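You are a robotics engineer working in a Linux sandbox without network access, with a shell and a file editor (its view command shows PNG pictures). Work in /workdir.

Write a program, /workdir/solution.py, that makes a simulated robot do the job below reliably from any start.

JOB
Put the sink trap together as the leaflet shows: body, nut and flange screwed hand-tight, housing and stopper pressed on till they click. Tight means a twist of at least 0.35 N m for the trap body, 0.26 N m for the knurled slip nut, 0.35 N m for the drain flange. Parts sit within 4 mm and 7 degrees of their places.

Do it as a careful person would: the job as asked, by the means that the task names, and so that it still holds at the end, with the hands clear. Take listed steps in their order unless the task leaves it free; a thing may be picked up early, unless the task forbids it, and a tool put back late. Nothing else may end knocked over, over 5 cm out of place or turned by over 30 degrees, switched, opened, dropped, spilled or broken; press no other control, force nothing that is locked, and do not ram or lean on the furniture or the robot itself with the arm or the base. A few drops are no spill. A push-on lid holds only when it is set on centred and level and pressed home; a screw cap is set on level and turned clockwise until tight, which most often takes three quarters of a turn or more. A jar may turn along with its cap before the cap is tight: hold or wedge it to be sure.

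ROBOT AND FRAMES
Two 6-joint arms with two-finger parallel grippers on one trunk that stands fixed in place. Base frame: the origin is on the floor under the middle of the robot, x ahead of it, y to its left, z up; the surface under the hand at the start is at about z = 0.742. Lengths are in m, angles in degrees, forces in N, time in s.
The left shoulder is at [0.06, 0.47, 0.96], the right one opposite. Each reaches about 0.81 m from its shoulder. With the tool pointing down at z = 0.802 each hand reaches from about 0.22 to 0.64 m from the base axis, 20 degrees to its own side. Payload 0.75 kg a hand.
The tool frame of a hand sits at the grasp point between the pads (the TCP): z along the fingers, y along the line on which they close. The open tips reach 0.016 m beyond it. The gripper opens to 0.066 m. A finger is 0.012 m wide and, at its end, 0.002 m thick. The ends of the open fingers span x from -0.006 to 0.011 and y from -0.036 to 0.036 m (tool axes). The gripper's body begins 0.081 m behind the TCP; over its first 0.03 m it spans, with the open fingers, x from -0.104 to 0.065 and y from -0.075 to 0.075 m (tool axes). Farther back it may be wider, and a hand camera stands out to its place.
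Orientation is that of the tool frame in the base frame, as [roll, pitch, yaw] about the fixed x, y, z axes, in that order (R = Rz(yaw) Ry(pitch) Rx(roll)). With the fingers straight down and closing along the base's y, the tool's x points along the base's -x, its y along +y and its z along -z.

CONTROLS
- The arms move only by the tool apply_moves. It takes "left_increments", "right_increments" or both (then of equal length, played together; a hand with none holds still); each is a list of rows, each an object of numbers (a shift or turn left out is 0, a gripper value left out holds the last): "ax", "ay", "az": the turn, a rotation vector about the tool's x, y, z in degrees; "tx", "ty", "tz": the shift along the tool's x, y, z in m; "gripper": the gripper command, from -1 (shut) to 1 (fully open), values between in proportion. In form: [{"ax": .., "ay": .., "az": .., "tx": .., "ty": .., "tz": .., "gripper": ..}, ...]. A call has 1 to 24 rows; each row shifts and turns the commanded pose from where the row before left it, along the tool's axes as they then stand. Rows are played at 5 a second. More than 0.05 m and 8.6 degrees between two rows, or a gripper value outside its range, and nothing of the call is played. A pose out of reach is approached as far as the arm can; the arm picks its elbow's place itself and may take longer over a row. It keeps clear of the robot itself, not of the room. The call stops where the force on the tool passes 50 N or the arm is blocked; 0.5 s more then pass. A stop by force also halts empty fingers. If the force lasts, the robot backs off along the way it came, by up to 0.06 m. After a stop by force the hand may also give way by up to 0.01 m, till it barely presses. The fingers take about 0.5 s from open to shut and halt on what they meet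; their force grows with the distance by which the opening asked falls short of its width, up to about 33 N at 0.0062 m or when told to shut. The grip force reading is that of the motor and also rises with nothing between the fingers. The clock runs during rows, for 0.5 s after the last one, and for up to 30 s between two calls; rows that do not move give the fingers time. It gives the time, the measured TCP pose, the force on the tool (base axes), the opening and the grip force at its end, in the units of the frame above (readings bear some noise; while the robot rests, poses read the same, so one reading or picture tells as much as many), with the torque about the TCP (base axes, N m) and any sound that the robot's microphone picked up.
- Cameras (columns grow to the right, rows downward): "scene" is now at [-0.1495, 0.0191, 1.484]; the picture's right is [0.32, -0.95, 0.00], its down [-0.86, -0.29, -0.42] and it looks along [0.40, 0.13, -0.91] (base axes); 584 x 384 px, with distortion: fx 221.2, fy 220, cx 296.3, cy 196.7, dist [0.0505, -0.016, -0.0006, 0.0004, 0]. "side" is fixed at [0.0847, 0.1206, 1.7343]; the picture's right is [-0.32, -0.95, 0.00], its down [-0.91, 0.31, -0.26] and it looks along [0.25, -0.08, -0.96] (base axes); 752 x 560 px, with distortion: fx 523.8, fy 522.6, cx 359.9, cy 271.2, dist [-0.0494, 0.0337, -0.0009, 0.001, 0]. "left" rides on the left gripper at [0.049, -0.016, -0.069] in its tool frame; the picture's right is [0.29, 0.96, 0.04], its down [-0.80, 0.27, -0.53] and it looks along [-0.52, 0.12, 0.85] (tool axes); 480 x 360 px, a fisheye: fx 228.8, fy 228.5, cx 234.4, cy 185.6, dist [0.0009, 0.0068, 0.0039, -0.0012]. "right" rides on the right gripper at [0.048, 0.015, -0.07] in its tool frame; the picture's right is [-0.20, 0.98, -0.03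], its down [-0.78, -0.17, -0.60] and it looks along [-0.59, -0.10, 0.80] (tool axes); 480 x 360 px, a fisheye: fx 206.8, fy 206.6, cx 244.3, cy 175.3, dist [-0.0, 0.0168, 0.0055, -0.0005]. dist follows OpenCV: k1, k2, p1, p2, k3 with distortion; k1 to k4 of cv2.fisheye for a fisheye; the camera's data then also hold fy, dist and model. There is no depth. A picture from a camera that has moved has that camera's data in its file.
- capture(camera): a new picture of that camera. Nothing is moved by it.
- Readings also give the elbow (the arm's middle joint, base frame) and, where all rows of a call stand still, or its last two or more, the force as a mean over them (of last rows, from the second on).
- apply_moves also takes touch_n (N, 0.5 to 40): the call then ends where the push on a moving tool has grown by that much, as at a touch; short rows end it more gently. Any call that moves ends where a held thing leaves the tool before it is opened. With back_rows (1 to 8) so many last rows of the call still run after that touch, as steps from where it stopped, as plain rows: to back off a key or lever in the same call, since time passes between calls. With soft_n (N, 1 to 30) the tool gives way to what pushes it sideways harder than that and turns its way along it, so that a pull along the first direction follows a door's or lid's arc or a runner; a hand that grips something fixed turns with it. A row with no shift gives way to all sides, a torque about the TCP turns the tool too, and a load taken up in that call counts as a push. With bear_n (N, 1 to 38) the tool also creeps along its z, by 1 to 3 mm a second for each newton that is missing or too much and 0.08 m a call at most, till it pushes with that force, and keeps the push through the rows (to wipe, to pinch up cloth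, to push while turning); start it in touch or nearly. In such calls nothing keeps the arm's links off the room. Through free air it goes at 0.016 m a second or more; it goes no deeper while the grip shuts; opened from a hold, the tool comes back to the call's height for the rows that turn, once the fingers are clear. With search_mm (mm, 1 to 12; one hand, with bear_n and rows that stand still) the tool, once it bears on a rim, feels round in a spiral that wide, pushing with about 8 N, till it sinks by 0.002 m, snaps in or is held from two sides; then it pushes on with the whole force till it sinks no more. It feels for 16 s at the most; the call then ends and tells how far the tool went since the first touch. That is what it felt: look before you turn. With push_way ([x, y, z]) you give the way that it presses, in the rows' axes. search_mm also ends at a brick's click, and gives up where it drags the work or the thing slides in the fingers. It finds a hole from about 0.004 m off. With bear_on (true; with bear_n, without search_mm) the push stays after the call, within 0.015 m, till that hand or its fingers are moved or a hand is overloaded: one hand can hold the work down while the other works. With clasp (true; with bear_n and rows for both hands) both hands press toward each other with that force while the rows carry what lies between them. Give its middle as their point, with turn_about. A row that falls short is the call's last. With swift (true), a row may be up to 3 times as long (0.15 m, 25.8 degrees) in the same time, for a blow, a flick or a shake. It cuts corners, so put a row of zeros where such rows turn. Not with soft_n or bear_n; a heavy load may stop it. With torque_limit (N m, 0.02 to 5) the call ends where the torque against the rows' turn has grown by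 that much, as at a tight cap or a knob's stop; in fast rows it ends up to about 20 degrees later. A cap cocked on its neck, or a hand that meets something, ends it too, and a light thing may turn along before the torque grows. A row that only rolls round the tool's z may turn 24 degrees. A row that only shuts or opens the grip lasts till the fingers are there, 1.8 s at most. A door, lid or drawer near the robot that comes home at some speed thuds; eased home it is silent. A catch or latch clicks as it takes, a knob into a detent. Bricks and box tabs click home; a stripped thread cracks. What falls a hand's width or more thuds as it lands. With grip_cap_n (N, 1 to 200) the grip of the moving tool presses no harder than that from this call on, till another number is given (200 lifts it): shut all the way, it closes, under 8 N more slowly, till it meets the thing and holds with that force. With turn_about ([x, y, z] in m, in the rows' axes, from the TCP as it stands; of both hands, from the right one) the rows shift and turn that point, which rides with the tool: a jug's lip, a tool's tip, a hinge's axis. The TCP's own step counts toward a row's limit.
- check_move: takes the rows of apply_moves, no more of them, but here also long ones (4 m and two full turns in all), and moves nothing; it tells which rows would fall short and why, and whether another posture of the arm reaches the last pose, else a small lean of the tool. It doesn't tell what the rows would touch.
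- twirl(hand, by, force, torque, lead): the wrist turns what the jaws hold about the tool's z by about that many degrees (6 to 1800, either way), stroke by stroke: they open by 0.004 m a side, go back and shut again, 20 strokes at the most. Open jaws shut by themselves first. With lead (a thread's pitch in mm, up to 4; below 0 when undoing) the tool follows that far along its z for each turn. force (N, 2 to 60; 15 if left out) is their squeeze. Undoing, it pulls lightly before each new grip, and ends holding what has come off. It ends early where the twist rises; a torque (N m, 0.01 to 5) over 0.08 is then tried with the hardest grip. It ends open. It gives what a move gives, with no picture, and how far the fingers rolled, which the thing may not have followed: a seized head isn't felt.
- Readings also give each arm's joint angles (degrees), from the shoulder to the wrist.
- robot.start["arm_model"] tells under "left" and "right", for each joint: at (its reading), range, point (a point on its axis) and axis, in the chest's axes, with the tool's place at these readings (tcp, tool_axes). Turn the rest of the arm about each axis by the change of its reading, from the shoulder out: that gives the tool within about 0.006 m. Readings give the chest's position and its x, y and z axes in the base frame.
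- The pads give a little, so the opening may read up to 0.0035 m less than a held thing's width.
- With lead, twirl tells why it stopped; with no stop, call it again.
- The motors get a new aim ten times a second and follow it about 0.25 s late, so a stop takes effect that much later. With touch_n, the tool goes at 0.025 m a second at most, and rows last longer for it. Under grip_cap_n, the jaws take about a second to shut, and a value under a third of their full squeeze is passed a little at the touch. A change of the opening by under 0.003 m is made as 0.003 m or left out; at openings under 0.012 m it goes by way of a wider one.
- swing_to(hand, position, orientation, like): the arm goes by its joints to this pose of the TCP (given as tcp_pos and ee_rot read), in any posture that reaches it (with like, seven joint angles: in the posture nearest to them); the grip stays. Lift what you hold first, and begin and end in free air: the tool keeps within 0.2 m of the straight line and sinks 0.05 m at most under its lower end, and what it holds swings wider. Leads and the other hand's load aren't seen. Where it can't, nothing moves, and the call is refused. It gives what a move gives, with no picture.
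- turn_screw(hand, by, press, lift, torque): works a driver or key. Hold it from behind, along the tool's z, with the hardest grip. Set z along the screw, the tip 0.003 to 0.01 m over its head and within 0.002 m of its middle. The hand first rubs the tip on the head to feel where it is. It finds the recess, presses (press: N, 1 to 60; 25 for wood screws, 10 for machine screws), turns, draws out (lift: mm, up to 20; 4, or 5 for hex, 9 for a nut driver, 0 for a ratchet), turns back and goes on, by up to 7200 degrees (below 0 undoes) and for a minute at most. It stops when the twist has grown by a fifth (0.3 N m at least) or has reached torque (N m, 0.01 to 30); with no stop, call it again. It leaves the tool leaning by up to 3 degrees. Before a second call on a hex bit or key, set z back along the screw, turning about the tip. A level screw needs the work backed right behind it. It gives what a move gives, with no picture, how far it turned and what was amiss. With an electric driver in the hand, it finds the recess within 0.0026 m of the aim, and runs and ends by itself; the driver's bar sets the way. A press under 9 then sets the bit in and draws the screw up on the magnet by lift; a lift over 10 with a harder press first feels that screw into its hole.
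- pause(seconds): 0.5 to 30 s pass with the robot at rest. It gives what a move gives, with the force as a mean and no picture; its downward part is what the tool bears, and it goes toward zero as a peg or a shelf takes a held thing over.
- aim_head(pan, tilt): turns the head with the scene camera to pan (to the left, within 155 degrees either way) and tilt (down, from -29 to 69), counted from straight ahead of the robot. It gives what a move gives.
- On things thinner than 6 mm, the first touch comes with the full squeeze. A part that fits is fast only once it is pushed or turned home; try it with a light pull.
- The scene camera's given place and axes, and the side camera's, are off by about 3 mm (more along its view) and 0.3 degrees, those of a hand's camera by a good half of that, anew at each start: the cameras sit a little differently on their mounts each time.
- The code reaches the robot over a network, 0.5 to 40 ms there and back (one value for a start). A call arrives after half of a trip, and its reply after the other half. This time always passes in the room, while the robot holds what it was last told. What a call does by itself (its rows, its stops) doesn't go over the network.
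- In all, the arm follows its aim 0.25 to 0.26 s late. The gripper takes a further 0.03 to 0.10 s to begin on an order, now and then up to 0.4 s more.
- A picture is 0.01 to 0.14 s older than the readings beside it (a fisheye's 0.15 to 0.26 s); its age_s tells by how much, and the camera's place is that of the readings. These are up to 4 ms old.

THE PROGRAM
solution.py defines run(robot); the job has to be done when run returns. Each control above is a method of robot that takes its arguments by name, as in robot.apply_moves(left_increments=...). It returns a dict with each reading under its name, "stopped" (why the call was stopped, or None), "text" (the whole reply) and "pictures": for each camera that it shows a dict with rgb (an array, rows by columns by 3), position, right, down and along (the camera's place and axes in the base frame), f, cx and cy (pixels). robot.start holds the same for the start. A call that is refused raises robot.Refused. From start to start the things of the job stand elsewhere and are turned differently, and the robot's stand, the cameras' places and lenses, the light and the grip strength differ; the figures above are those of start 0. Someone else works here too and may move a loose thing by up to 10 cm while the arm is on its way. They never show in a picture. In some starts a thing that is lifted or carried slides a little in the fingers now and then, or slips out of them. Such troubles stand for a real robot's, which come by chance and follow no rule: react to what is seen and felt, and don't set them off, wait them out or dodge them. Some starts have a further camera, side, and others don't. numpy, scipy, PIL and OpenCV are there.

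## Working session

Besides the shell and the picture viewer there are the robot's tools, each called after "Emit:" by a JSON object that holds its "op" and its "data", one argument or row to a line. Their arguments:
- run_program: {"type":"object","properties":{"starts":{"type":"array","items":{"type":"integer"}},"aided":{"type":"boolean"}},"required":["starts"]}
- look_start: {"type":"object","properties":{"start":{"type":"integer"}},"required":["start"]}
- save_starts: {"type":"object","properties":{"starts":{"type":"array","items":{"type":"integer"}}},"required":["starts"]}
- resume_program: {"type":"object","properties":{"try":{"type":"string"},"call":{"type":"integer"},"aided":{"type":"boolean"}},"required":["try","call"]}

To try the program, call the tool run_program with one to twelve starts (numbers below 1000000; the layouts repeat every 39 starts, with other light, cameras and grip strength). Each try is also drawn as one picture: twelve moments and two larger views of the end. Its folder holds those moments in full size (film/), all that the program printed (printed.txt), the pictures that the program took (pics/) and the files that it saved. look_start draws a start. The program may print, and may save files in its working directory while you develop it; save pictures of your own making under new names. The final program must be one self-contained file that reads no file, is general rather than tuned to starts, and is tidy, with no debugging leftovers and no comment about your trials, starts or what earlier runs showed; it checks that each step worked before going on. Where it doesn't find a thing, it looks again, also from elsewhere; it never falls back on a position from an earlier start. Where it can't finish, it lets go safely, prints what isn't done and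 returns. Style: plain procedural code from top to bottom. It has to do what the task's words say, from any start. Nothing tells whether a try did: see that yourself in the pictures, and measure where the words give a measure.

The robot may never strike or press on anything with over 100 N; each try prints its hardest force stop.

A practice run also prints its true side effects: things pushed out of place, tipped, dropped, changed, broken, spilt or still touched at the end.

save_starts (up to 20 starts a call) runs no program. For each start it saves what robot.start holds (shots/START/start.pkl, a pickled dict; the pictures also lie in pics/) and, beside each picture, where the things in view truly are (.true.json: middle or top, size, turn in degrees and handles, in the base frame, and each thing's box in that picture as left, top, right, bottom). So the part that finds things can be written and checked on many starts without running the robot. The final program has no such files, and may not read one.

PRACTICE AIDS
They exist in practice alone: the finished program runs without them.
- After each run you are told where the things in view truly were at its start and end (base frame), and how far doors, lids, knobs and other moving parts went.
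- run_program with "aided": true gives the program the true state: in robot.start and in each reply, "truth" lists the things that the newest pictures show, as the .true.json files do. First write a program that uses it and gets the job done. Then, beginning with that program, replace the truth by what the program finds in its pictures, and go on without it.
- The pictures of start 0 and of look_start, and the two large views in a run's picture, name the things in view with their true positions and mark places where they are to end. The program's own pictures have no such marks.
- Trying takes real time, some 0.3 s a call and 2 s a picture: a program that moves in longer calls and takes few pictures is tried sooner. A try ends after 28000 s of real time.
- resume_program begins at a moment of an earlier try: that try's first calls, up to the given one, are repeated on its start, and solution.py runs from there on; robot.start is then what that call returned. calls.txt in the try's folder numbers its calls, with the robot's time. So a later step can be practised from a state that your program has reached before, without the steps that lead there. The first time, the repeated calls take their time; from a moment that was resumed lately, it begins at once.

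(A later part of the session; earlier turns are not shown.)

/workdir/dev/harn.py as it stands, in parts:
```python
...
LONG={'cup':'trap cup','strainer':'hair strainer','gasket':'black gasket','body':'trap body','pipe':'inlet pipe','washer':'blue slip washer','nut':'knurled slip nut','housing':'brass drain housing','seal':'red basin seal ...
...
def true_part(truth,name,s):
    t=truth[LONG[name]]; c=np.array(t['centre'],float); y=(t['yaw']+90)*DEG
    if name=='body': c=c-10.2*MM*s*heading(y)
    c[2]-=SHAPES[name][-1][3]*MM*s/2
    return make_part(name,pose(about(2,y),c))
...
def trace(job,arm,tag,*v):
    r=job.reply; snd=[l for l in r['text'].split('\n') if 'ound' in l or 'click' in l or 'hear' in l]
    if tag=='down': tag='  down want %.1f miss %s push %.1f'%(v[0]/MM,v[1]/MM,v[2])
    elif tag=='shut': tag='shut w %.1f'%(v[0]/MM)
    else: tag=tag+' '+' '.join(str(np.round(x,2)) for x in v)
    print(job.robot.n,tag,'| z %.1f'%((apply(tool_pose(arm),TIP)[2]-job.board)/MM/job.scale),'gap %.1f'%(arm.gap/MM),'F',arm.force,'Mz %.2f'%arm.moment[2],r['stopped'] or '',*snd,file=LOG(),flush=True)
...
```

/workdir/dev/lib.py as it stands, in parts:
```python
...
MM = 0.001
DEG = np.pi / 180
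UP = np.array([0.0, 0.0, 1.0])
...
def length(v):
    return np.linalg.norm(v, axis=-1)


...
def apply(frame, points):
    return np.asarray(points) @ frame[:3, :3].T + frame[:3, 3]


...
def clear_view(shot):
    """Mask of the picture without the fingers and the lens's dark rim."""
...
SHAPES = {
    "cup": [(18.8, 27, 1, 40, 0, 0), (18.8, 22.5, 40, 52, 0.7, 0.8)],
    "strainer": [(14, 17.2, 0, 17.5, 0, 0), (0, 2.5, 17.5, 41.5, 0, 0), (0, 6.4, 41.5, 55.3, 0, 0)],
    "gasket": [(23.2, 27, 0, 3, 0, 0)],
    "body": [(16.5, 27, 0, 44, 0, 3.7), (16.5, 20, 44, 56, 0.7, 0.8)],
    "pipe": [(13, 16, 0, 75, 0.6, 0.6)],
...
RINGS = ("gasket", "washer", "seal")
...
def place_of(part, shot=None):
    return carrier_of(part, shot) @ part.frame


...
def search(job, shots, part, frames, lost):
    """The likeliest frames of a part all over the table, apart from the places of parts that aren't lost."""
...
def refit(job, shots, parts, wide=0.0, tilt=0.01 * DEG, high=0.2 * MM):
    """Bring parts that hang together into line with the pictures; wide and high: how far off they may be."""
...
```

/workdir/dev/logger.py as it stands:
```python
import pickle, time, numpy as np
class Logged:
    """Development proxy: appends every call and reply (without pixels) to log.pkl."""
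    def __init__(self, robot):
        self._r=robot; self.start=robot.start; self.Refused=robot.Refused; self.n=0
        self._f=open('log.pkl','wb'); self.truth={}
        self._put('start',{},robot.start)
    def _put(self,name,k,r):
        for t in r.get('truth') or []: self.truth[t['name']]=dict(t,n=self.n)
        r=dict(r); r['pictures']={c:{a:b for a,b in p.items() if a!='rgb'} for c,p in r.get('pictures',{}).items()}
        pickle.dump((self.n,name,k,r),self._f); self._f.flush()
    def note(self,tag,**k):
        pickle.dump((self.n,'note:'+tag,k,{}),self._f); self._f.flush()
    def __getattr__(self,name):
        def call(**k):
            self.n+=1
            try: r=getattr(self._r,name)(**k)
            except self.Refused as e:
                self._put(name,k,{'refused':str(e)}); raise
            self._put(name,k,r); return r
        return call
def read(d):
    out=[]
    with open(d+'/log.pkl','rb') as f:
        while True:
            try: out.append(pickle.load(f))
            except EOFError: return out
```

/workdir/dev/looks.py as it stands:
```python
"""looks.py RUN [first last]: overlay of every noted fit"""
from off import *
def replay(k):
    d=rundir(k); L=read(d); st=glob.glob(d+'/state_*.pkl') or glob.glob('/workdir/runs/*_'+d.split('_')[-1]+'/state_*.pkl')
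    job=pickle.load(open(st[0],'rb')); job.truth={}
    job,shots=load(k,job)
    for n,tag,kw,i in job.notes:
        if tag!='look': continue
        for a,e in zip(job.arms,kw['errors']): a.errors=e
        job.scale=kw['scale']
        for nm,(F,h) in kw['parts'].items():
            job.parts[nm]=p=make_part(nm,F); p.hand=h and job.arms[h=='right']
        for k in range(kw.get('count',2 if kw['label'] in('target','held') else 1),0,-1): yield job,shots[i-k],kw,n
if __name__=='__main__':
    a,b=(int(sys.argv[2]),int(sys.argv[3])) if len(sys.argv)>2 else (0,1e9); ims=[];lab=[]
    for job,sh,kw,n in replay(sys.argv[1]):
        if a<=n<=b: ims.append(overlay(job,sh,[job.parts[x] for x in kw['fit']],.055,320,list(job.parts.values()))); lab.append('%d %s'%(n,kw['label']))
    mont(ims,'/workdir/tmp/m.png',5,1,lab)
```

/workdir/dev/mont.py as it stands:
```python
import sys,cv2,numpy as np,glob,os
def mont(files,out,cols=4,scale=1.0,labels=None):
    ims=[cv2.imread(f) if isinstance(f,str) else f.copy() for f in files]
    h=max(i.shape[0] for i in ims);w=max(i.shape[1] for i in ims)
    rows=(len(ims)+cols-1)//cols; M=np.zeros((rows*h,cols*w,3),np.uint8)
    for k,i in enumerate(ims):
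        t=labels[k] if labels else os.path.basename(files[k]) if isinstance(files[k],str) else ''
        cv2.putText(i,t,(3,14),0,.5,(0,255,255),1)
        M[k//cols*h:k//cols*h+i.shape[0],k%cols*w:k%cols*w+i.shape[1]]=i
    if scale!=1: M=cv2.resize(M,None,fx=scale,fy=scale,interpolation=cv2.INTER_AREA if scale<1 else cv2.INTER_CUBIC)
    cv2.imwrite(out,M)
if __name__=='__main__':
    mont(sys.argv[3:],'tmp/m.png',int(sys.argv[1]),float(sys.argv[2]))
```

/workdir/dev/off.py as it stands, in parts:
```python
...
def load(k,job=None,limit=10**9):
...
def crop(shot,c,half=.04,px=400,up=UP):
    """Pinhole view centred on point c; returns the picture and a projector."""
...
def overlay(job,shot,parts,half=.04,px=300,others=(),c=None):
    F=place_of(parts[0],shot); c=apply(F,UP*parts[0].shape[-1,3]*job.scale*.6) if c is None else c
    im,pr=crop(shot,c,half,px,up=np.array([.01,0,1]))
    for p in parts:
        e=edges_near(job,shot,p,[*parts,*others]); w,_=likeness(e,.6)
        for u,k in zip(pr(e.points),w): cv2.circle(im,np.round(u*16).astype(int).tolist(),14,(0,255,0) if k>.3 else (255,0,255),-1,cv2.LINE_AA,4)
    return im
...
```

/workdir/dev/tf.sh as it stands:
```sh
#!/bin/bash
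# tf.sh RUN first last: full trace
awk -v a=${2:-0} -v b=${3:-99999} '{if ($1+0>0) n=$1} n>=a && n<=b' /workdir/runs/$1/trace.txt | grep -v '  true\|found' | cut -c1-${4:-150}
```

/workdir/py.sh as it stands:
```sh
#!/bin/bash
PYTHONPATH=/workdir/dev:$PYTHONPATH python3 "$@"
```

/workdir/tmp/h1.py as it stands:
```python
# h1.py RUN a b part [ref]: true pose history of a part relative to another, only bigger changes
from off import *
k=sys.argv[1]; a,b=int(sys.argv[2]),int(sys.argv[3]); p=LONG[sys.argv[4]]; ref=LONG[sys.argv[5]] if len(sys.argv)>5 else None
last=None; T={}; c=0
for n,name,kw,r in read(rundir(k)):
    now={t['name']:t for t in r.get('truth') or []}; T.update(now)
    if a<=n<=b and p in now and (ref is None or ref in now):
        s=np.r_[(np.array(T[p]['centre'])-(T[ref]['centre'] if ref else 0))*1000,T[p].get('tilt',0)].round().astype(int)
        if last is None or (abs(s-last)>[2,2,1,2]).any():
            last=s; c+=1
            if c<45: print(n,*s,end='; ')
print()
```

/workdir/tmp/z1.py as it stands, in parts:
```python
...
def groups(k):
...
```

Emit:
{"op": "resume_program", "data": {
  "try": "050_start9",
  "call": 88,
  "aided": true
}}

```text
start 9: the program ran to its end; ended at 164 s after 96 calls; force stops 0; side effects: none; picture: runs/051_start9/film.png
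truly, at the start (base frame, m): trap cup middle [0.458, -0.023, 0.768], turned 16.0 degrees; hair strainer middle [0.44, 0.189, 0.77], turned -45.0 degrees; black gasket middle [0.384, 0.301, 0.751], turned -93.0 degrees; inlet pipe middle [0.44, 0.081, 0.78], turned -139.0 degrees; blue slip washer middle [0.38, 0.212, 0.752], turned 78.0 degrees; red basin seal middle [0.378, 0.134, 0.753], turned -93.0 degrees; trap body middle [0.537, 0.034, 0.77], turned 153.0 degrees; knurled slip nut middle [0.298, -0.08, 0.751], turned 124.0 degrees; brass drain housing middle [0.563, -0.235, 0.762], turned 77.0 degrees; drain flange middle [0.359, -0.185, 0.752], turned -81.0 degrees; pop-up stopper middle [0.273, -0.206, 0.75], turned 30.0 degrees; plumbing board middle [0.438, 0.016, 0.743], turned -93.0 degrees
truly, at the end (base frame, m): trap cup middle [0.456, -0.023, 0.768], turned 16.0 degrees; hair strainer middle [0.438, 0.19, 0.77], turned -44.0 degrees; black gasket middle [0.38, 0.301, 0.751], turned -92.0 degrees; inlet pipe middle [0.439, 0.081, 0.78], turned -138.0 degrees; blue slip washer middle [0.379, 0.213, 0.752], turned 75.0 degrees; red basin seal middle [0.375, 0.134, 0.753], turned -93.0 degrees; trap body middle [0.535, 0.035, 0.77], turned 154.0 degrees; knurled slip nut middle [0.297, -0.08, 0.751], turned 124.0 degrees; brass drain housing middle [0.563, -0.235, 0.762], turned 78.0 degrees; drain flange middle [0.358, -0.185, 0.752], turned -80.0 degrees; pop-up stopper middle [0.273, -0.206, 0.75], turned 30.0 degrees; plumbing board middle [0.437, 0.016, 0.743], turned -92.0 degrees; coral towel middle [0.608, -0.514, 0.757], its own corners [[0.571, -0.4, 0.742], [0.529, -0.507, 0.742], [0.505, -0.625, 0.743], [0.602, -0.42, 0.778]], 29%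 lying open
washer left 0.5377317602619502 w 40.1
   -3 gap 2.8 gf 0.1 {'centre': [0.38, 0.212, 0.752], 'size': [0.04, 0.04, 0.006], 'yaw': 78.0, 'tilt': 0, 'foot_top_z': [0.749, 0.755], 'n': 106}
   1 gap -1.2 gf 0.1 {'centre': [0.38, 0.212, 0.752], 'size': [0.04, 0.04, 0.006], 'yaw': 78.0, 'tilt': 0, 'foot_top_z': [0.749, 0.755], 'n': 109}
   4.2 gap -4.5 gf 0.9 {'centre': [0.38, 0.212, 0.752], 'size': [0.04, 0.04, 0.006], 'yaw': 76.0, 'tilt': 0, 'foot_top_z': [0.749, 0.756], 'n': 112}
   7.5 gap -9.1 gf 2.2 {'centre': [0.379, 0.213, 0.752], 'size': [0.04, 0.04, 0.006], 'yaw': 76.0, 'tilt': 0, 'foot_top_z': [0.749, 0.756], 'n': 115}
   20 gap -11.7 gf 28.6 {'centre': [0.379, 0.213, 0.752], 'size': [0.04, 0.04, 0.006], 'yaw': 75.0, 'tilt': 0, 'foot_top_z': [0.749, 0.756], 'n': 118}
seal left -0.10691630429504606 w 55.5
   -3 gap 3.6 gf 0.0 {'centre': [0.376, 0.134, 0.753], 'size': [0.055, 0.055, 0.007], 'yaw': -93.0, 'tilt': 0, 'foot_top_z': [0.749, 0.757], 'n': 138}
   1 gap -10.0 gf 2.6 {'centre': [0.375, 0.134, 0.753], 'size': [0.055, 0.055, 0.007], 'yaw': -93.0, 'tilt': 0, 'foot_top_z': [0.749, 0.757], 'n': 141}
   4.2 gap -4.0 gf 0.2 {'centre': [0.375, 0.134, 0.753], 'size': [0.055, 0.055, 0.007], 'yaw': -93.0, 'tilt': 0, 'foot_top_z': [0.749, 0.757], 'n': 144}
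   7.5 gap -9.3 gf 3.0 {'centre': [0.375, 0.134, 0.753], 'size': [0.055, 0.055, 0.007], 'yaw': -93.0, 'tilt': 0, 'foot_top_z': [0.749, 0.757], 'n': 147}
   20 gap -18.2 gf 10.0 {'centre': [0.375, 0.134, 0.753], 'size': [0.055, 0.055, 0.007], 'yaw': -93.0, 'tilt': 0, 'foot_top_z': [0.749, 0.757], 'n': 150}
gasket left 0.5739682249176203 w 55.5
   -3 gap 3.6 gf 0.1 {'centre': [0.381, 0.301, 0.751], 'size': [0.055, 0.055, 0.003], 'yaw': -92.0, 'tilt': 0, 'foot_top_z': [0.749, 0.752], 'n': 170}
   1 gap -1.4 gf 0.4 {'centre': [0.38, 0.301, 0.751], 'size': [0.055, 0.055, 0.003], 'yaw': -92.0, 'tilt': 0, 'foot_top_z': [0.749, 0.752], 'n': 173}
   4.2 gap -2.7 gf 0.2 {'centre': [0.38, 0.301, 0.751], 'size': [0.055, 0.055, 0.003], 'yaw': -92.0, 'tilt': 0, 'foot_top_z': [0.749, 0.752], 'n': 176}
   7.5 gap -8.3 gf 0.8 {'centre': [0.379, 0.302, 0.751], 'size': [0.055, 0.055, 0.003], 'yaw': -92.0, 'tilt': 0, 'foot_top_z': [0.749, 0.752], 'n': 179}
   20 gap -19.9 gf 0.9 {'centre': [0.38, 0.301, 0.751], 'size': [0.055, 0.055, 0.003], 'yaw': -92.0, 'tilt': 0, 'foot_top_z': [0.749, 0.753], 'n': 182}
```

```bash
cd /workdir && python3 - <<'EOF'
import cv2,glob,numpy as np
f=sorted(glob.glob('/workdir/runs/051_start9/pics/*left.png'),key=lambda s:int(s.split('/')[-1].split('_')[0]))[-15:]
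rows=[np.hstack([cv2.resize(cv2.imread(f[5*r+k])[90:280,110:370],None,fx=1.5,fy=1.5,interpolation=cv2.INTER_CUBIC) for k in (1,3,4)]) for r in range(3)]
cv2.imwrite('/workdir/tmp/m.png',np.vstack(rows))
EOF
```

```text
(no output)
```

View /workdir/tmp/m.png

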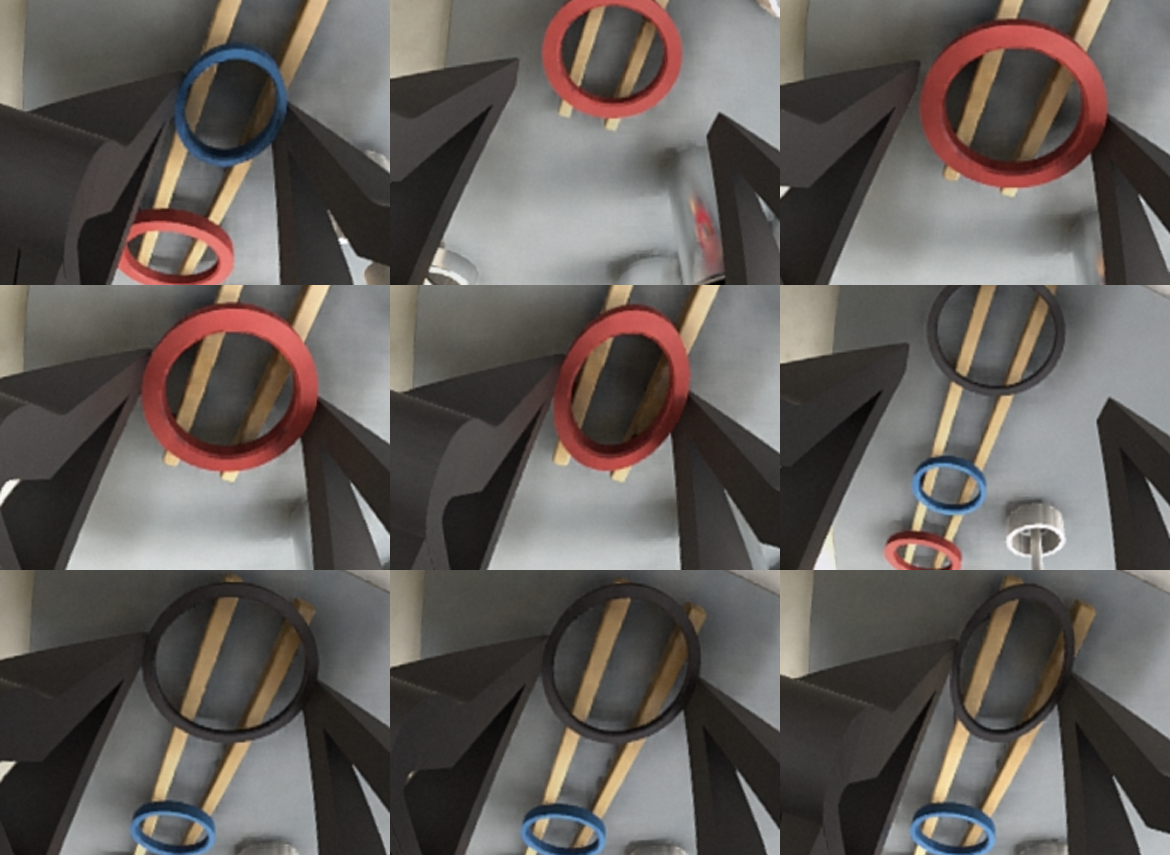

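```bash
cd /workdir && cat > tmp/k1.py <<'EOF'
import sys,re,glob
for d in sys.argv[1:]:
    L=open('/workdir/runs/%s/trace.txt'%d).read().split('\n'); out=[]
    for i,l in enumerate(L):
        m=re.search(r'===== take (gasket|washer|seal) (\w+) ([\d.]+)',l)
        if not m: continue
        fits=[]
        for x in L[i+1:]:
            if 'hooked' in x or 'TROUBLE' in x: break
            f=re.search(r'fit %s x1 (\w*) score ([\d.]+) moved \[(.*?)\].*err \[(.*?)\]'%m[1],x)
            if f: fits.append((f[2][2:],float(f[3].split()[2]),float(f[4].split()[2])))
        if len(fits)>2: out.append('%s%s%d take %s dz%+.1f e%+.1f last %s e%+.1f/%s e%+.1f'%(m[1][0],m[2][0].upper(),float(m[3]),*fits[0],fits[-2][0],fits[-2][2],fits[-1][0],fits[-1][2]))
    print(d[:3],d[9:],' | '.join(out))
EOF
python3 tmp/k1.py 044_start{1,2,4,15,6,7,8,9} 050_start{6,7,8,9}
```

```text
044 1 gL20 take 58 dz+0.1 e-0.1 last 57 e-0.7/51 e-1.8 | wL30 take 57 dz-0.1 e+0.8 last 56 e-1.2/56 e-1.5 | sL30 take 56 dz-0.0 e+0.9 last 49 e+0.0/49 e-0.2
044 2 gL30 take 48 dz-0.0 e+0.1 last 52 e-0.3/55 e-0.9 | wL40 take 55 dz-0.1 e+1.4 last 63 e+0.2/63 e+0.1 | sR30 take 58 dz-0.0 e+2.1 last 43 e+0.6/46 e-0.9
044 4 gL30 take 48 dz+0.1 e-1.6 last 48 e-2.1/44 e-3.5 | wL40 take 37 dz-0.1 e+0.5 last 49 e-0.0/43 e+0.8 | sL40 take 45 dz-0.0 e+0.9 last 41 e+0.1/45 e-0.9
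044 15 gL0 take 47 dz+0.1 e-1.4 last 57 e+0.1/57 e-0.1 | wL10 take 59 dz-0.1 e+0.3 last 56 e+1.7/56 e+1.6 | sL20 take 55 dz-0.0 e+0.7 last 47 e+1.3/47 e+1.1
044 6 gL30 take 55 dz+0.2 e-1.5 last 57 e+1.1/55 e-0.3 | wL40 take 59 dz-0.0 e-0.5 last 53 e+0.4/54 e+0.1
044 7 gL0 take 37 dz+0.1 e-1.9 last 56 e-0.1/56 e-0.1
044 8 gL0 take 39 dz+0.0 e-2.1 last 54 e+0.6/54 e+0.7
044 9 gL30 take 53 dz+0.2 e-3.1 last 48 e+3.0/46 e+0.9
050 6 gL30 take 63 dz+1.6 e+0.0 last 59 e+0.3/53 e-1.0 | wL40 take 61 dz-0.6 e-0.8 last 52 e+0.2/55 e-0.4 | sR30 take 62 dz-0.7 e-0.2 last 56 e+0.9/57 e+1.2
050 7 gL0 take 41 dz+1.5 e-0.8 last 52 e-0.2/54 e-1.3 | wL0 take 55 dz-0.3 e-0.8 last 60 e-0.4/60 e-0.4 | sL20 take 63 dz-0.4 e-0.7 last 48 e+0.1/48 e-0.1
050 8 gL0 take 44 dz+1.9 e-0.1 last 53 e-0.0/53 e+0.3 | wL10 take 57 dz-1.1 e-1.1 last 52 e+0.3/52 e+0.9 | sL20 take 56 dz+0.9 e+0.8 last 48 e+0.8/49 e+0.6
050 9 gL30 take 61 dz+1.9 e-1.2 last 42 e+1.6/45 e-0.8 | wL30 take 59 dz-2.1 e-2.3 last 50 e+2.9/51 e+0.7 | sL30 take 58 dz+0.8 e-0.3 last 43 e+3.4/42 e+1.4 | sR40 take 59 dz+0.6 e+0.9 last 43 e-0.1/46 e-0.3 | sR40 take 60 dz-0.7 e-0.6 last 55 e+1.7/55 e+1.8
```

```bash
cd /workdir && for r in "619 655" "1957 2012"; do dev/tf.sh 050_start9 $r | grep -v " down " | cut -c1-150 | sed 's/tilt \[[^]]*\]//'; done; ./py.sh tmp/h1.py 50_9 1990 2050 seal housing; ./py.sh dev/looks.py 50_9 640 654
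```

```text
619 fit pipe x2  score 0.38 moved [-0.30  0.41 -0.47]  z 67.0 | err [-0.22  0.37 -0.33] ttilt 0 yaw -146.0
619 fit pipe x1  score 0.41 moved [-0.47  0.27 -0.02]  z 67.0 | err [-0.69  0.64 -0.34] ttilt 0 yaw -146.0
619 seated -0.02 -0.21 | z 171.0 gap 66.0 F [ 0.50  1.40  0.40] Mz 0.02 
619 ===== take washer left 30.0 96.42 -58.35 1.8 | z 317.6 gap 65.3 F [ 1.30 -0.40 -1.80] Mz -0.02 
625 fit washer x1  score 0.59 moved [-1.23  1.06 -2.13]  z 5.2 | err [-1.64  1.06 -2.34] ttilt 0 yaw 78.0
638 shut w 2.9 | z 9.5 gap 2.3 F [-2.10  2.38  2.98] Mz -0.01 
640 fit washer x1 held score 0.30 moved [-0.04  0.60 -0.03]  z 31.2 | err [-2.81  3.90 -3.60] ttilt 5 yaw 74.0
640 fit washer x1 held score 0.50 moved [ 1.55 -3.87  4.45]  z 35.6 | err [-1.40 -0.60  0.87] ttilt 5 yaw 74.0
645 fit washer x1 held score 0.58 moved [-0.25  1.01  0.11]  z 162.4 | err [-1.74  2.64  1.17] ttilt 19 yaw -81.0
645 fit washer x1 held score 0.58 moved [ 0.03 -0.15 -0.68]  z 161.7 | err [-1.35  1.40  0.58] ttilt 19 yaw -81.0
645 fit pipe x2  score 0.43 moved [ 0.71 -0.57  0.15]  z 67.1 | err [ 0.02  0.07 -0.18] ttilt 0 yaw -146.0
645 fit pipe x1  score 0.45 moved [ 0.03 -0.02 -0.01]  z 67.1 | err [ 0.06  0.05 -0.19] ttilt 0 yaw -146.0
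654 fit washer x1 held score 0.50 moved [-0.07  0.04  0.00]  z 151.3 | err [-1.93  3.12  2.89] ttilt 7 yaw -79.0
654 fit washer x1 held score 0.51 moved [ 1.06 -2.37 -2.20]  z 149.2 | err [-0.75  0.79  0.69] ttilt 7 yaw -79.0
1957 ===== take seal left 30.0 88.93 -58.84 1.84 | z 315.8 gap 66.0 F [ 1.50  0.00 -1.90] Mz -0.02 
1963 fit seal x1  score 0.58 moved [-1.14  0.23  0.77]  z 7.7 | err [-1.26  0.07 -0.34] ttilt 0 yaw -93.0
1988 shut w 6.7 | z 11.6 gap 5.6 F [-1.00 -0.01  4.19] Mz -0.02 
1990 fit seal x1 held score 0.31 moved [-0.41 -3.68 -0.01]  z 34.2 | err [-0.02  1.55  0.94] ttilt 9 yaw -104.0
1990 fit seal x1 held score 0.40 moved [-2.55 -5.83  0.68]  z 34.9 | err [-1.86 -0.37  1.61] ttilt 9 yaw -104.0
1995 fit seal x1 held score 0.43 moved [-0.39  2.49  0.36]  z 184.9 | err [-1.21  4.03  3.35] ttilt 3 yaw 108.0
1995 fit seal x1 held score 0.46 moved [-0.04  0.32 -1.71]  z 182.9 | err [-0.81  1.82  1.26] ttilt 3 yaw 108.0
1995 fit housing x2  score 0.47 moved [ 0.36  1.68  1.08]  z 128.8 | err [-1.16  1.46  0.70] ttilt 0 yaw 101.0
1995 fit housing x1  score 0.51 moved [-0.01  0.01 -0.00]  z 128.8 | err [-1.17  1.46  0.70] ttilt 0 yaw 101.0
2004 fit seal x1 held score 0.43 moved [-0.08  1.68  0.09]  z 176.3 | err [-1.59  5.31  4.11] ttilt 5 yaw 107.0
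2004 fit seal x1 held score 0.45 moved [ 0.45 -3.00 -2.66]  z 173.6 | err [-1.02  0.71  1.37] ttilt 5 yaw 107.0
1990 -12 209 -114 9; 1991 1 96 49 29; 1992 19 -20 38 3; 1994 -34 -51 38 3; 1996 -1 -4 60 5; 1997 -1 -2 39 5; 1999 -1 -3 37 5; 2001 -1 -3 33 5; 2002 -1 -3 31 5; 2003 -1 -3 29 5; 2005 -2 -4 55 5; 2006 -1 -4 42 5; 2007 -1 -4 38 5; 2009 0 -5 36 5; 2010 -1 -5 34 5; 2011 -1 -5 32 5; 2012 -1 -5 29 5; 2015 -2 -5 25 5; 2017 -2 -5 23 4; 2021 -1 -7 21 13; 2042 -3 -9 20 16; 2043 -4 -10 20 19; 2044 -21 -17 -1 84; 2045 -22 -17 -7 95; 
```

View /workdir/tmp/m.png

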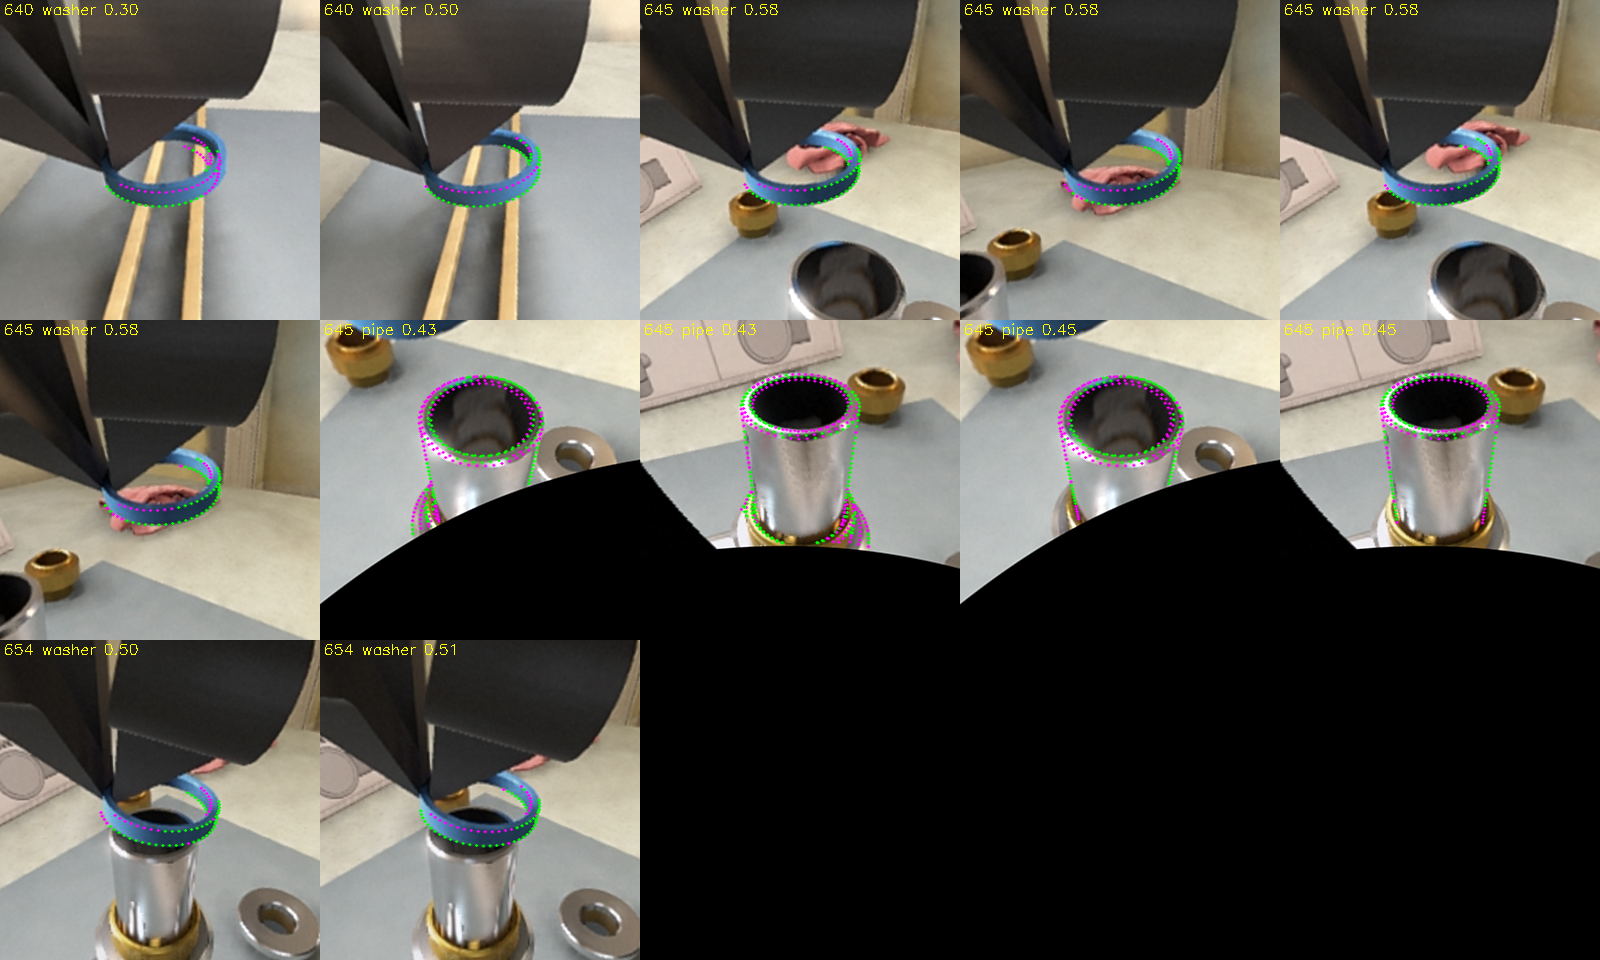

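```bash
cd /workdir && cat > tmp/z2.py <<'EOF'
import sys; sys.path.insert(0,'/workdir/tmp')
from z1 import *
def strat(job,shots,part,high,margin,tilt):
    before=part.frame
    firm,frame=refit(job,shots,[part],tilt=(3 if part.name in RINGS else tilt)*DEG,high=high*MM),part.frame
    part.frame=before
    slid=refit(job,shots,[part],wide=7*MM,tilt=7*DEG,high=7*MM)
    if slid<firm+margin: part.frame=frame
S=[(.7,.05,.7),(.7,0,.7),(2,.05,.7),(2,0,.7),(5,.05,.7),(5,.02,2),(.7,-1,.7)]
def err(job,p,shot,ref):
    c=true_part(shot.truth,p.name,job.scale).frame[:3,3]+UP*p.shape[-1,3]*job.scale/2
    return (apply(place_of(p,shot),UP*p.shape[-1,3]*job.scale/2)-c-job.off)/MM
res=[]
for k in sys.argv[2:]:
    cur=None; base=None; lastn=-99
    for job,shots,parts,sc,n in groups(k):
        p=parts[0]
        if not p.hand:
            if n==lastn and LONG[p.name] in shots[-1].truth: base=err(job,p,shots[-1],None)
            else: cur=None
            continue
        if cur is None: cur=[p.frame]*len(S); base=None
        lastn=n; row=[]
        for i,s in enumerate(S):
            p.frame=cur[i]; strat(job,shots,p,*s); cur[i]=p.frame
            if base is not None and len(shots)==1: row.append(err(job,p,shots[-1],None)-base)
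        if row: res.append((k,n,p.name,np.array(row)))
pickle.dump(res,open('/workdir/tmp/z2_%s.pkl'%sys.argv[1],'wb'))
EOF
(./py.sh tmp/z2.py a 44_1 44_2 44_4 44_9 50_6 & ./py.sh tmp/z2.py b 44_15 50_7 50_8 50_9; wait); cat > tmp/z3.py <<'EOF'
from off import *
R=sum([pickle.load(open('/workdir/tmp/z2_%s.pkl'%x,'rb')) for x in 'ab'],[])
for name in list(SHAPES)[1:]:
    E=np.array([length(r[3][:,:2]) for r in R if r[2]==name]); print('%-9s'%name,len(E),'rms',np.sqrt((E**2).mean(0)),'max',E.max(0))
EOF
./py.sh tmp/z3.py
```

```text
strainer  9 rms [ 0.91  0.94  0.92  0.95  0.93  0.93  1.22] max [ 1.36  1.46  1.45  1.49  1.47  1.50  2.73]
gasket    9 rms [ 0.72  1.33  0.79  0.81  0.92  0.93  2.22] max [ 1.16  3.35  1.18  1.19  1.52  1.52  6.10]
body      9 rms [ 0.95  0.96  1.12  0.91  1.08  0.97  0.90] max [ 1.59  1.60  1.74  1.58  1.58  1.60  1.59]
pipe      9 rms [ 1.42  0.90  1.20  1.17  1.19  1.13  0.90] max [ 3.29  1.34  1.78  2.11  1.99  2.09  1.33]
washer    8 rms [ 1.75  2.05  2.03  2.26  2.21  2.21  1.49] max [ 4.00  4.25  4.73  5.18  5.09  5.09  2.66]
nut       8 rms [ 0.71  0.72  0.73  0.73  0.73  0.72  1.39] max [ 0.88  0.91  0.88  0.91  0.88  0.90  2.66]
housing   9 rms [ 1.00  1.00  1.01  1.01  1.01  1.03  1.05] max [ 1.71  1.76  1.73  1.76  1.76  1.75  1.77]
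seal      10 rms [ 3.93  4.10  1.04  4.31  1.10  4.03  4.12] max [ 9.16  9.42  1.81  9.42  2.03  9.52  9.35]
flange    7 rms [ 1.68  1.66  1.67  1.67  1.66  1.65  1.63] max [ 2.35  2.36  2.36  2.37  2.36  2.39  2.39]
stopper   8 rms [ 1.45  1.58  1.60  1.71  1.78  1.57  2.14] max [ 2.72  2.77  3.20  3.14  3.16  3.15  3.47]
```

```bash
cd /workdir && cat >> tmp/z3.py <<'EOF'
for r in R:
    if r[2] in('washer','seal'): print(r[0],r[1],r[2],np.round(length(r[3][:,:2]),1).tolist(),'z',np.round(r[3][[0,2,6],2],1).tolist())
EOF
./py.sh tmp/z3.py | tail -18; cat > tmp/z4.py <<'EOF'
import sys; sys.path.insert(0,'/workdir/tmp')
from z1 import *
ims=[]
for k in ('44_15','50_9','50_7'):
    last=None
    for job,shots,parts,sc,n in groups(k):
        p=parts[0]
        if p.name=='washer' and p.hand:
            last=[crop(shots[-1],apply(place_of(p,shots[-1]),UP*.0036),.026,500,up=np.array([.01,0,1]))[0],overlay(job,shots[-1],[p],.026,500)]
    ims.append(np.vstack(last)[np.r_[50:450,550:950]])
cv2.imwrite('/workdir/tmp/m.png',np.hstack(ims))
EOF
./py.sh tmp/z4.py
```

```text
44_1 729 washer [1.6, 1.8, 1.7, 1.8, 1.8, 1.8, 1.8] z [-0.8, -1.0, -1.1]
44_1 1180 seal [0.2, 0.4, 0.4, 0.4, 0.4, 0.4, 0.3] z [0.5, 0.1, 0.2]
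44_2 740 washer [0.6, 0.6, 0.5, 0.5, 0.5, 0.5, 0.5] z [0.3, 0.2, 0.2]
44_2 1193 seal [0.6, 1.4, 1.0, 1.5, 1.2, 1.2, 1.4] z [0.2, -0.5, -1.2]
44_4 1252 washer [1.4, 2.7, 1.8, 2.5, 2.3, 2.3, 2.7] z [1.0, -0.3, -0.7]
44_4 1716 seal [1.1, 2.2, 1.8, 1.8, 2.0, 2.0, 2.2] z [1.0, 0.4, 0.2]
50_6 676 washer [0.7, 1.2, 1.0, 1.0, 1.1, 1.1, 1.2] z [-0.6, -0.9, -1.1]
50_6 1189 seal [0.9, 0.7, 0.8, 0.7, 0.8, 0.8, 0.7] z [0.8, 1.0, 1.1]
44_15 628 washer [0.7, 0.6, 0.6, 0.6, 0.5, 0.5, 0.6] z [1.2, 0.7, 0.9]
44_15 1108 seal [1.0, 1.1, 1.1, 1.1, 1.1, 1.1, 1.1] z [0.8, 0.5, 0.5]
50_7 1467 washer [1.7, 1.7, 1.7, 1.7, 1.7, 1.7, 1.7] z [2.1, 2.1, 2.0]
50_7 1928 seal [1.2, 1.4, 1.4, 1.4, 1.5, 1.5, 1.4] z [0.2, -0.1, -0.0]
50_8 643 washer [0.2, 0.3, 0.3, 0.3, 0.4, 0.4, 0.4] z [-0.5, -0.0, 0.1]
50_8 1166 seal [0.2, 0.1, 0.1, 0.1, 0.1, 0.1, 0.5] z [0.1, -0.1, -2.8]
50_9 654 washer [4.0, 4.3, 4.7, 5.2, 5.1, 5.1, 1.5] z [3.4, 4.1, 1.3]
50_9 2004 seal [8.0, 9.4, 0.4, 9.4, 0.3, 7.7, 9.4] z [9.1, 3.5, 9.1]
50_9 2013 seal [9.2, 8.2, 0.2, 9.2, 0.2, 9.5, 8.3] z [8.2, 2.9, 6.1]
50_9 2298 seal [1.4, 1.4, 1.6, 1.6, 1.5, 1.5, 1.6] z [1.6, 1.7, 1.6]
```

View /workdir/tmp/m.png

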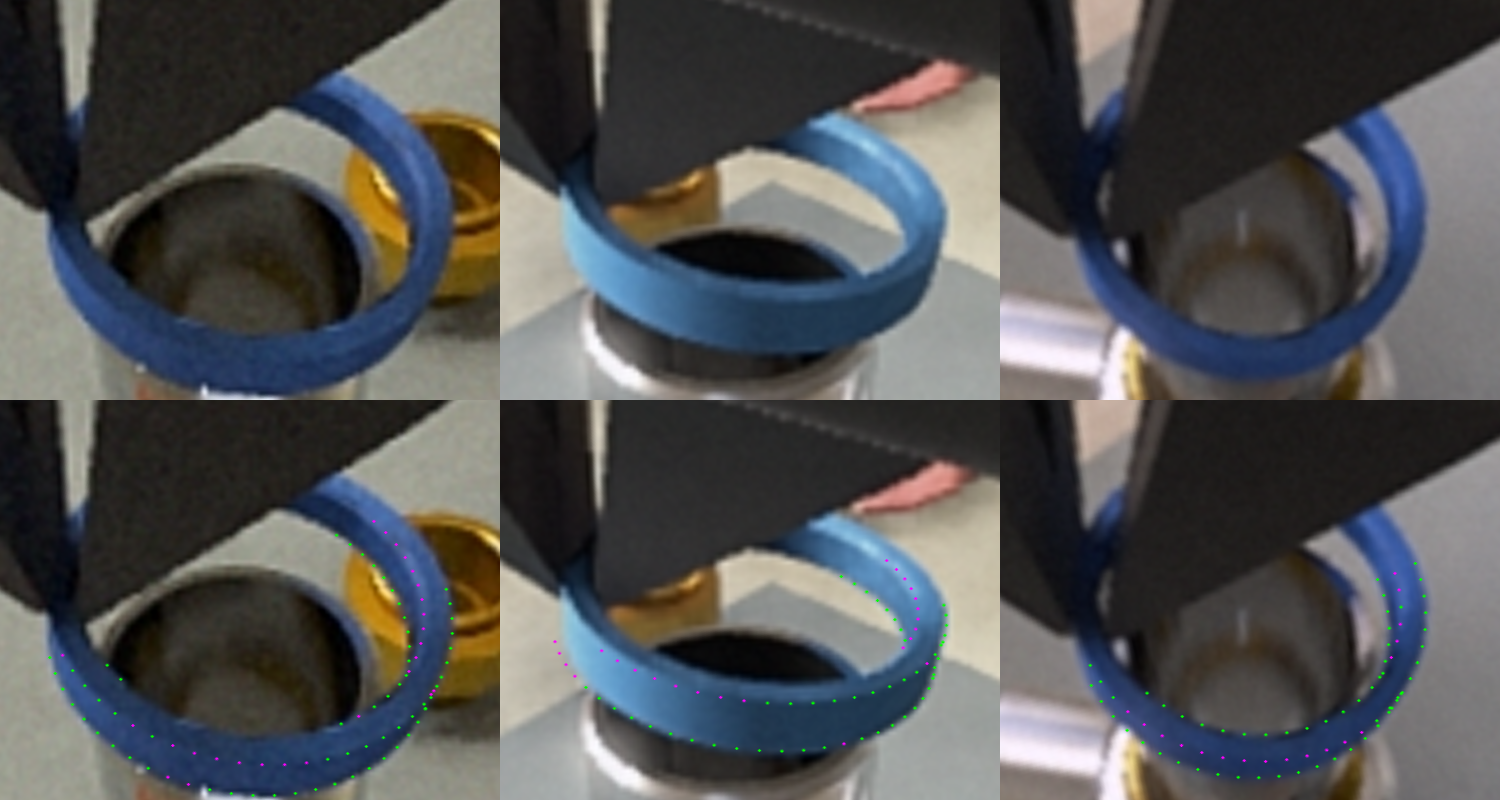

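```bash
cd /workdir && sed -n 1,45p src/35_calib.py
```

```text
# ---------------------------------------------------------------- finding the arms' errors

PIXEL = 1 / 215.0
READ_NOISE = 0.03 * DEG
ERROR_SPREAD = np.r_[np.array([1.5, 1, 1, 3, 3, 3, 0.6, 0.8, 0.8]) * DEG, [2 * MM] * 3, [0.2 * DEG] * 3]


def finger_hulls(gap):
    """Corners of the convex pieces that make up both fingers, in the tool's frame."""
    levels = np.array([(17, -1, 10, 3), (0, -9, 14, 9), (-56, -34, 28, 30), (-80, -34, 28, 36)]) * MM
    return [np.array([[x, side * (gap / 2 + y), z] for z, low, high, thick in levels[k:k + 2]
                      for x in (low, high) for y in (0, thick)]) for side in (-1, 1) for k in range(3)]


def paint_hull(mask, pixels):
    cv2.fillConvexPoly(mask, cv2.convexHull(np.round(pixels).astype(np.int32)), 0)


def clear_view(shot):
    """Mask of the picture without the fingers and the lens's dark rim."""
    if shot.clear is None:
        mask = np.zeros(shot.lens["rgb"].shape[:2], np.uint8)
        centre = np.array([shot.lens["cx"], shot.lens["cy"]])
        rim = to_pixels(shot.lens, np.array([np.sin(58 * DEG), 0, np.cos(58 * DEG)])) - centre
        cv2.circle(mask, np.round(centre).astype(int).tolist(), int(rim[0]), 1, -1)
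        into_camera = inverse(camera_in_tool(shot.arm))
        for hull in finger_hulls(shot.gap):
            points = np.vstack([(hull[:, None] * k + hull * (1 - k)).reshape(-1, 3) for k in (0.25, 0.5)])
            paint_hull(mask, to_pixels(shot.lens, apply(into_camera, points)))
        shot.clear = cv2.erode(mask, np.ones((5, 5)), borderValue=0)
    return shot.clear


def camera_slopes(job, shots):
    """How each camera shifts and turns with both arms' errors and with each picture's reading noise."""
    slopes = np.zeros((len(shots), 6, 30 + 6 * len(shots)))
    for k, shot in enumerate(shots):
        arm, read, first = shot.arm, shot.reads[shot.arm.name], 15 * (shot.arm is job.arms[1])
        joints = jacobian(arm, true_angles(arm, read), camera_pose(shot)[:3, 3])
        slopes[k, :, first:first + 9] = joints @ joint_errors(arm, read)
        slopes[k, :, first + 9:first + 15] = np.kron(np.eye(2), tool_pose(arm, read)[:3, :3])
        slopes[k, :, 30 + 6 * k:36 + 6 * k] = joints
    return slopes
```

```bash
cd /workdir && cat > tmp/z4.py <<'EOF'
import sys; sys.path.insert(0,'/workdir/tmp')
from z1 import *
ims=[]
for k,nm in (('44_15','washer'),('50_9','washer'),('50_6','seal'),('50_7','body')):
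    last=None
    for job,shots,parts,sc,n in groups(k):
        p=parts[0]
        if p.name==nm and p.hand:
            s=shots[-1]; im=cv2.resize(np.ascontiguousarray(s.rgb[...,::-1]),None,fx=3,fy=3,interpolation=cv2.INTER_CUBIC)
            im=(255*(im/255.)**.6).astype('u1')
            cs,_=cv2.findContours(cv2.resize(clear_view(s),None,fx=3,fy=3,interpolation=0),cv2.RETR_LIST,cv2.CHAIN_APPROX_NONE); cv2.drawContours(im,cs,-1,(0,255,0),1)
            last=im[180:680,380:1080]
    ims.append(last)
cv2.imwrite('/workdir/tmp/m.png',np.vstack([np.hstack(ims[:2]),np.hstack(ims[2:])]))
EOF
./py.sh tmp/z4.py
```

```text
(no output)
```

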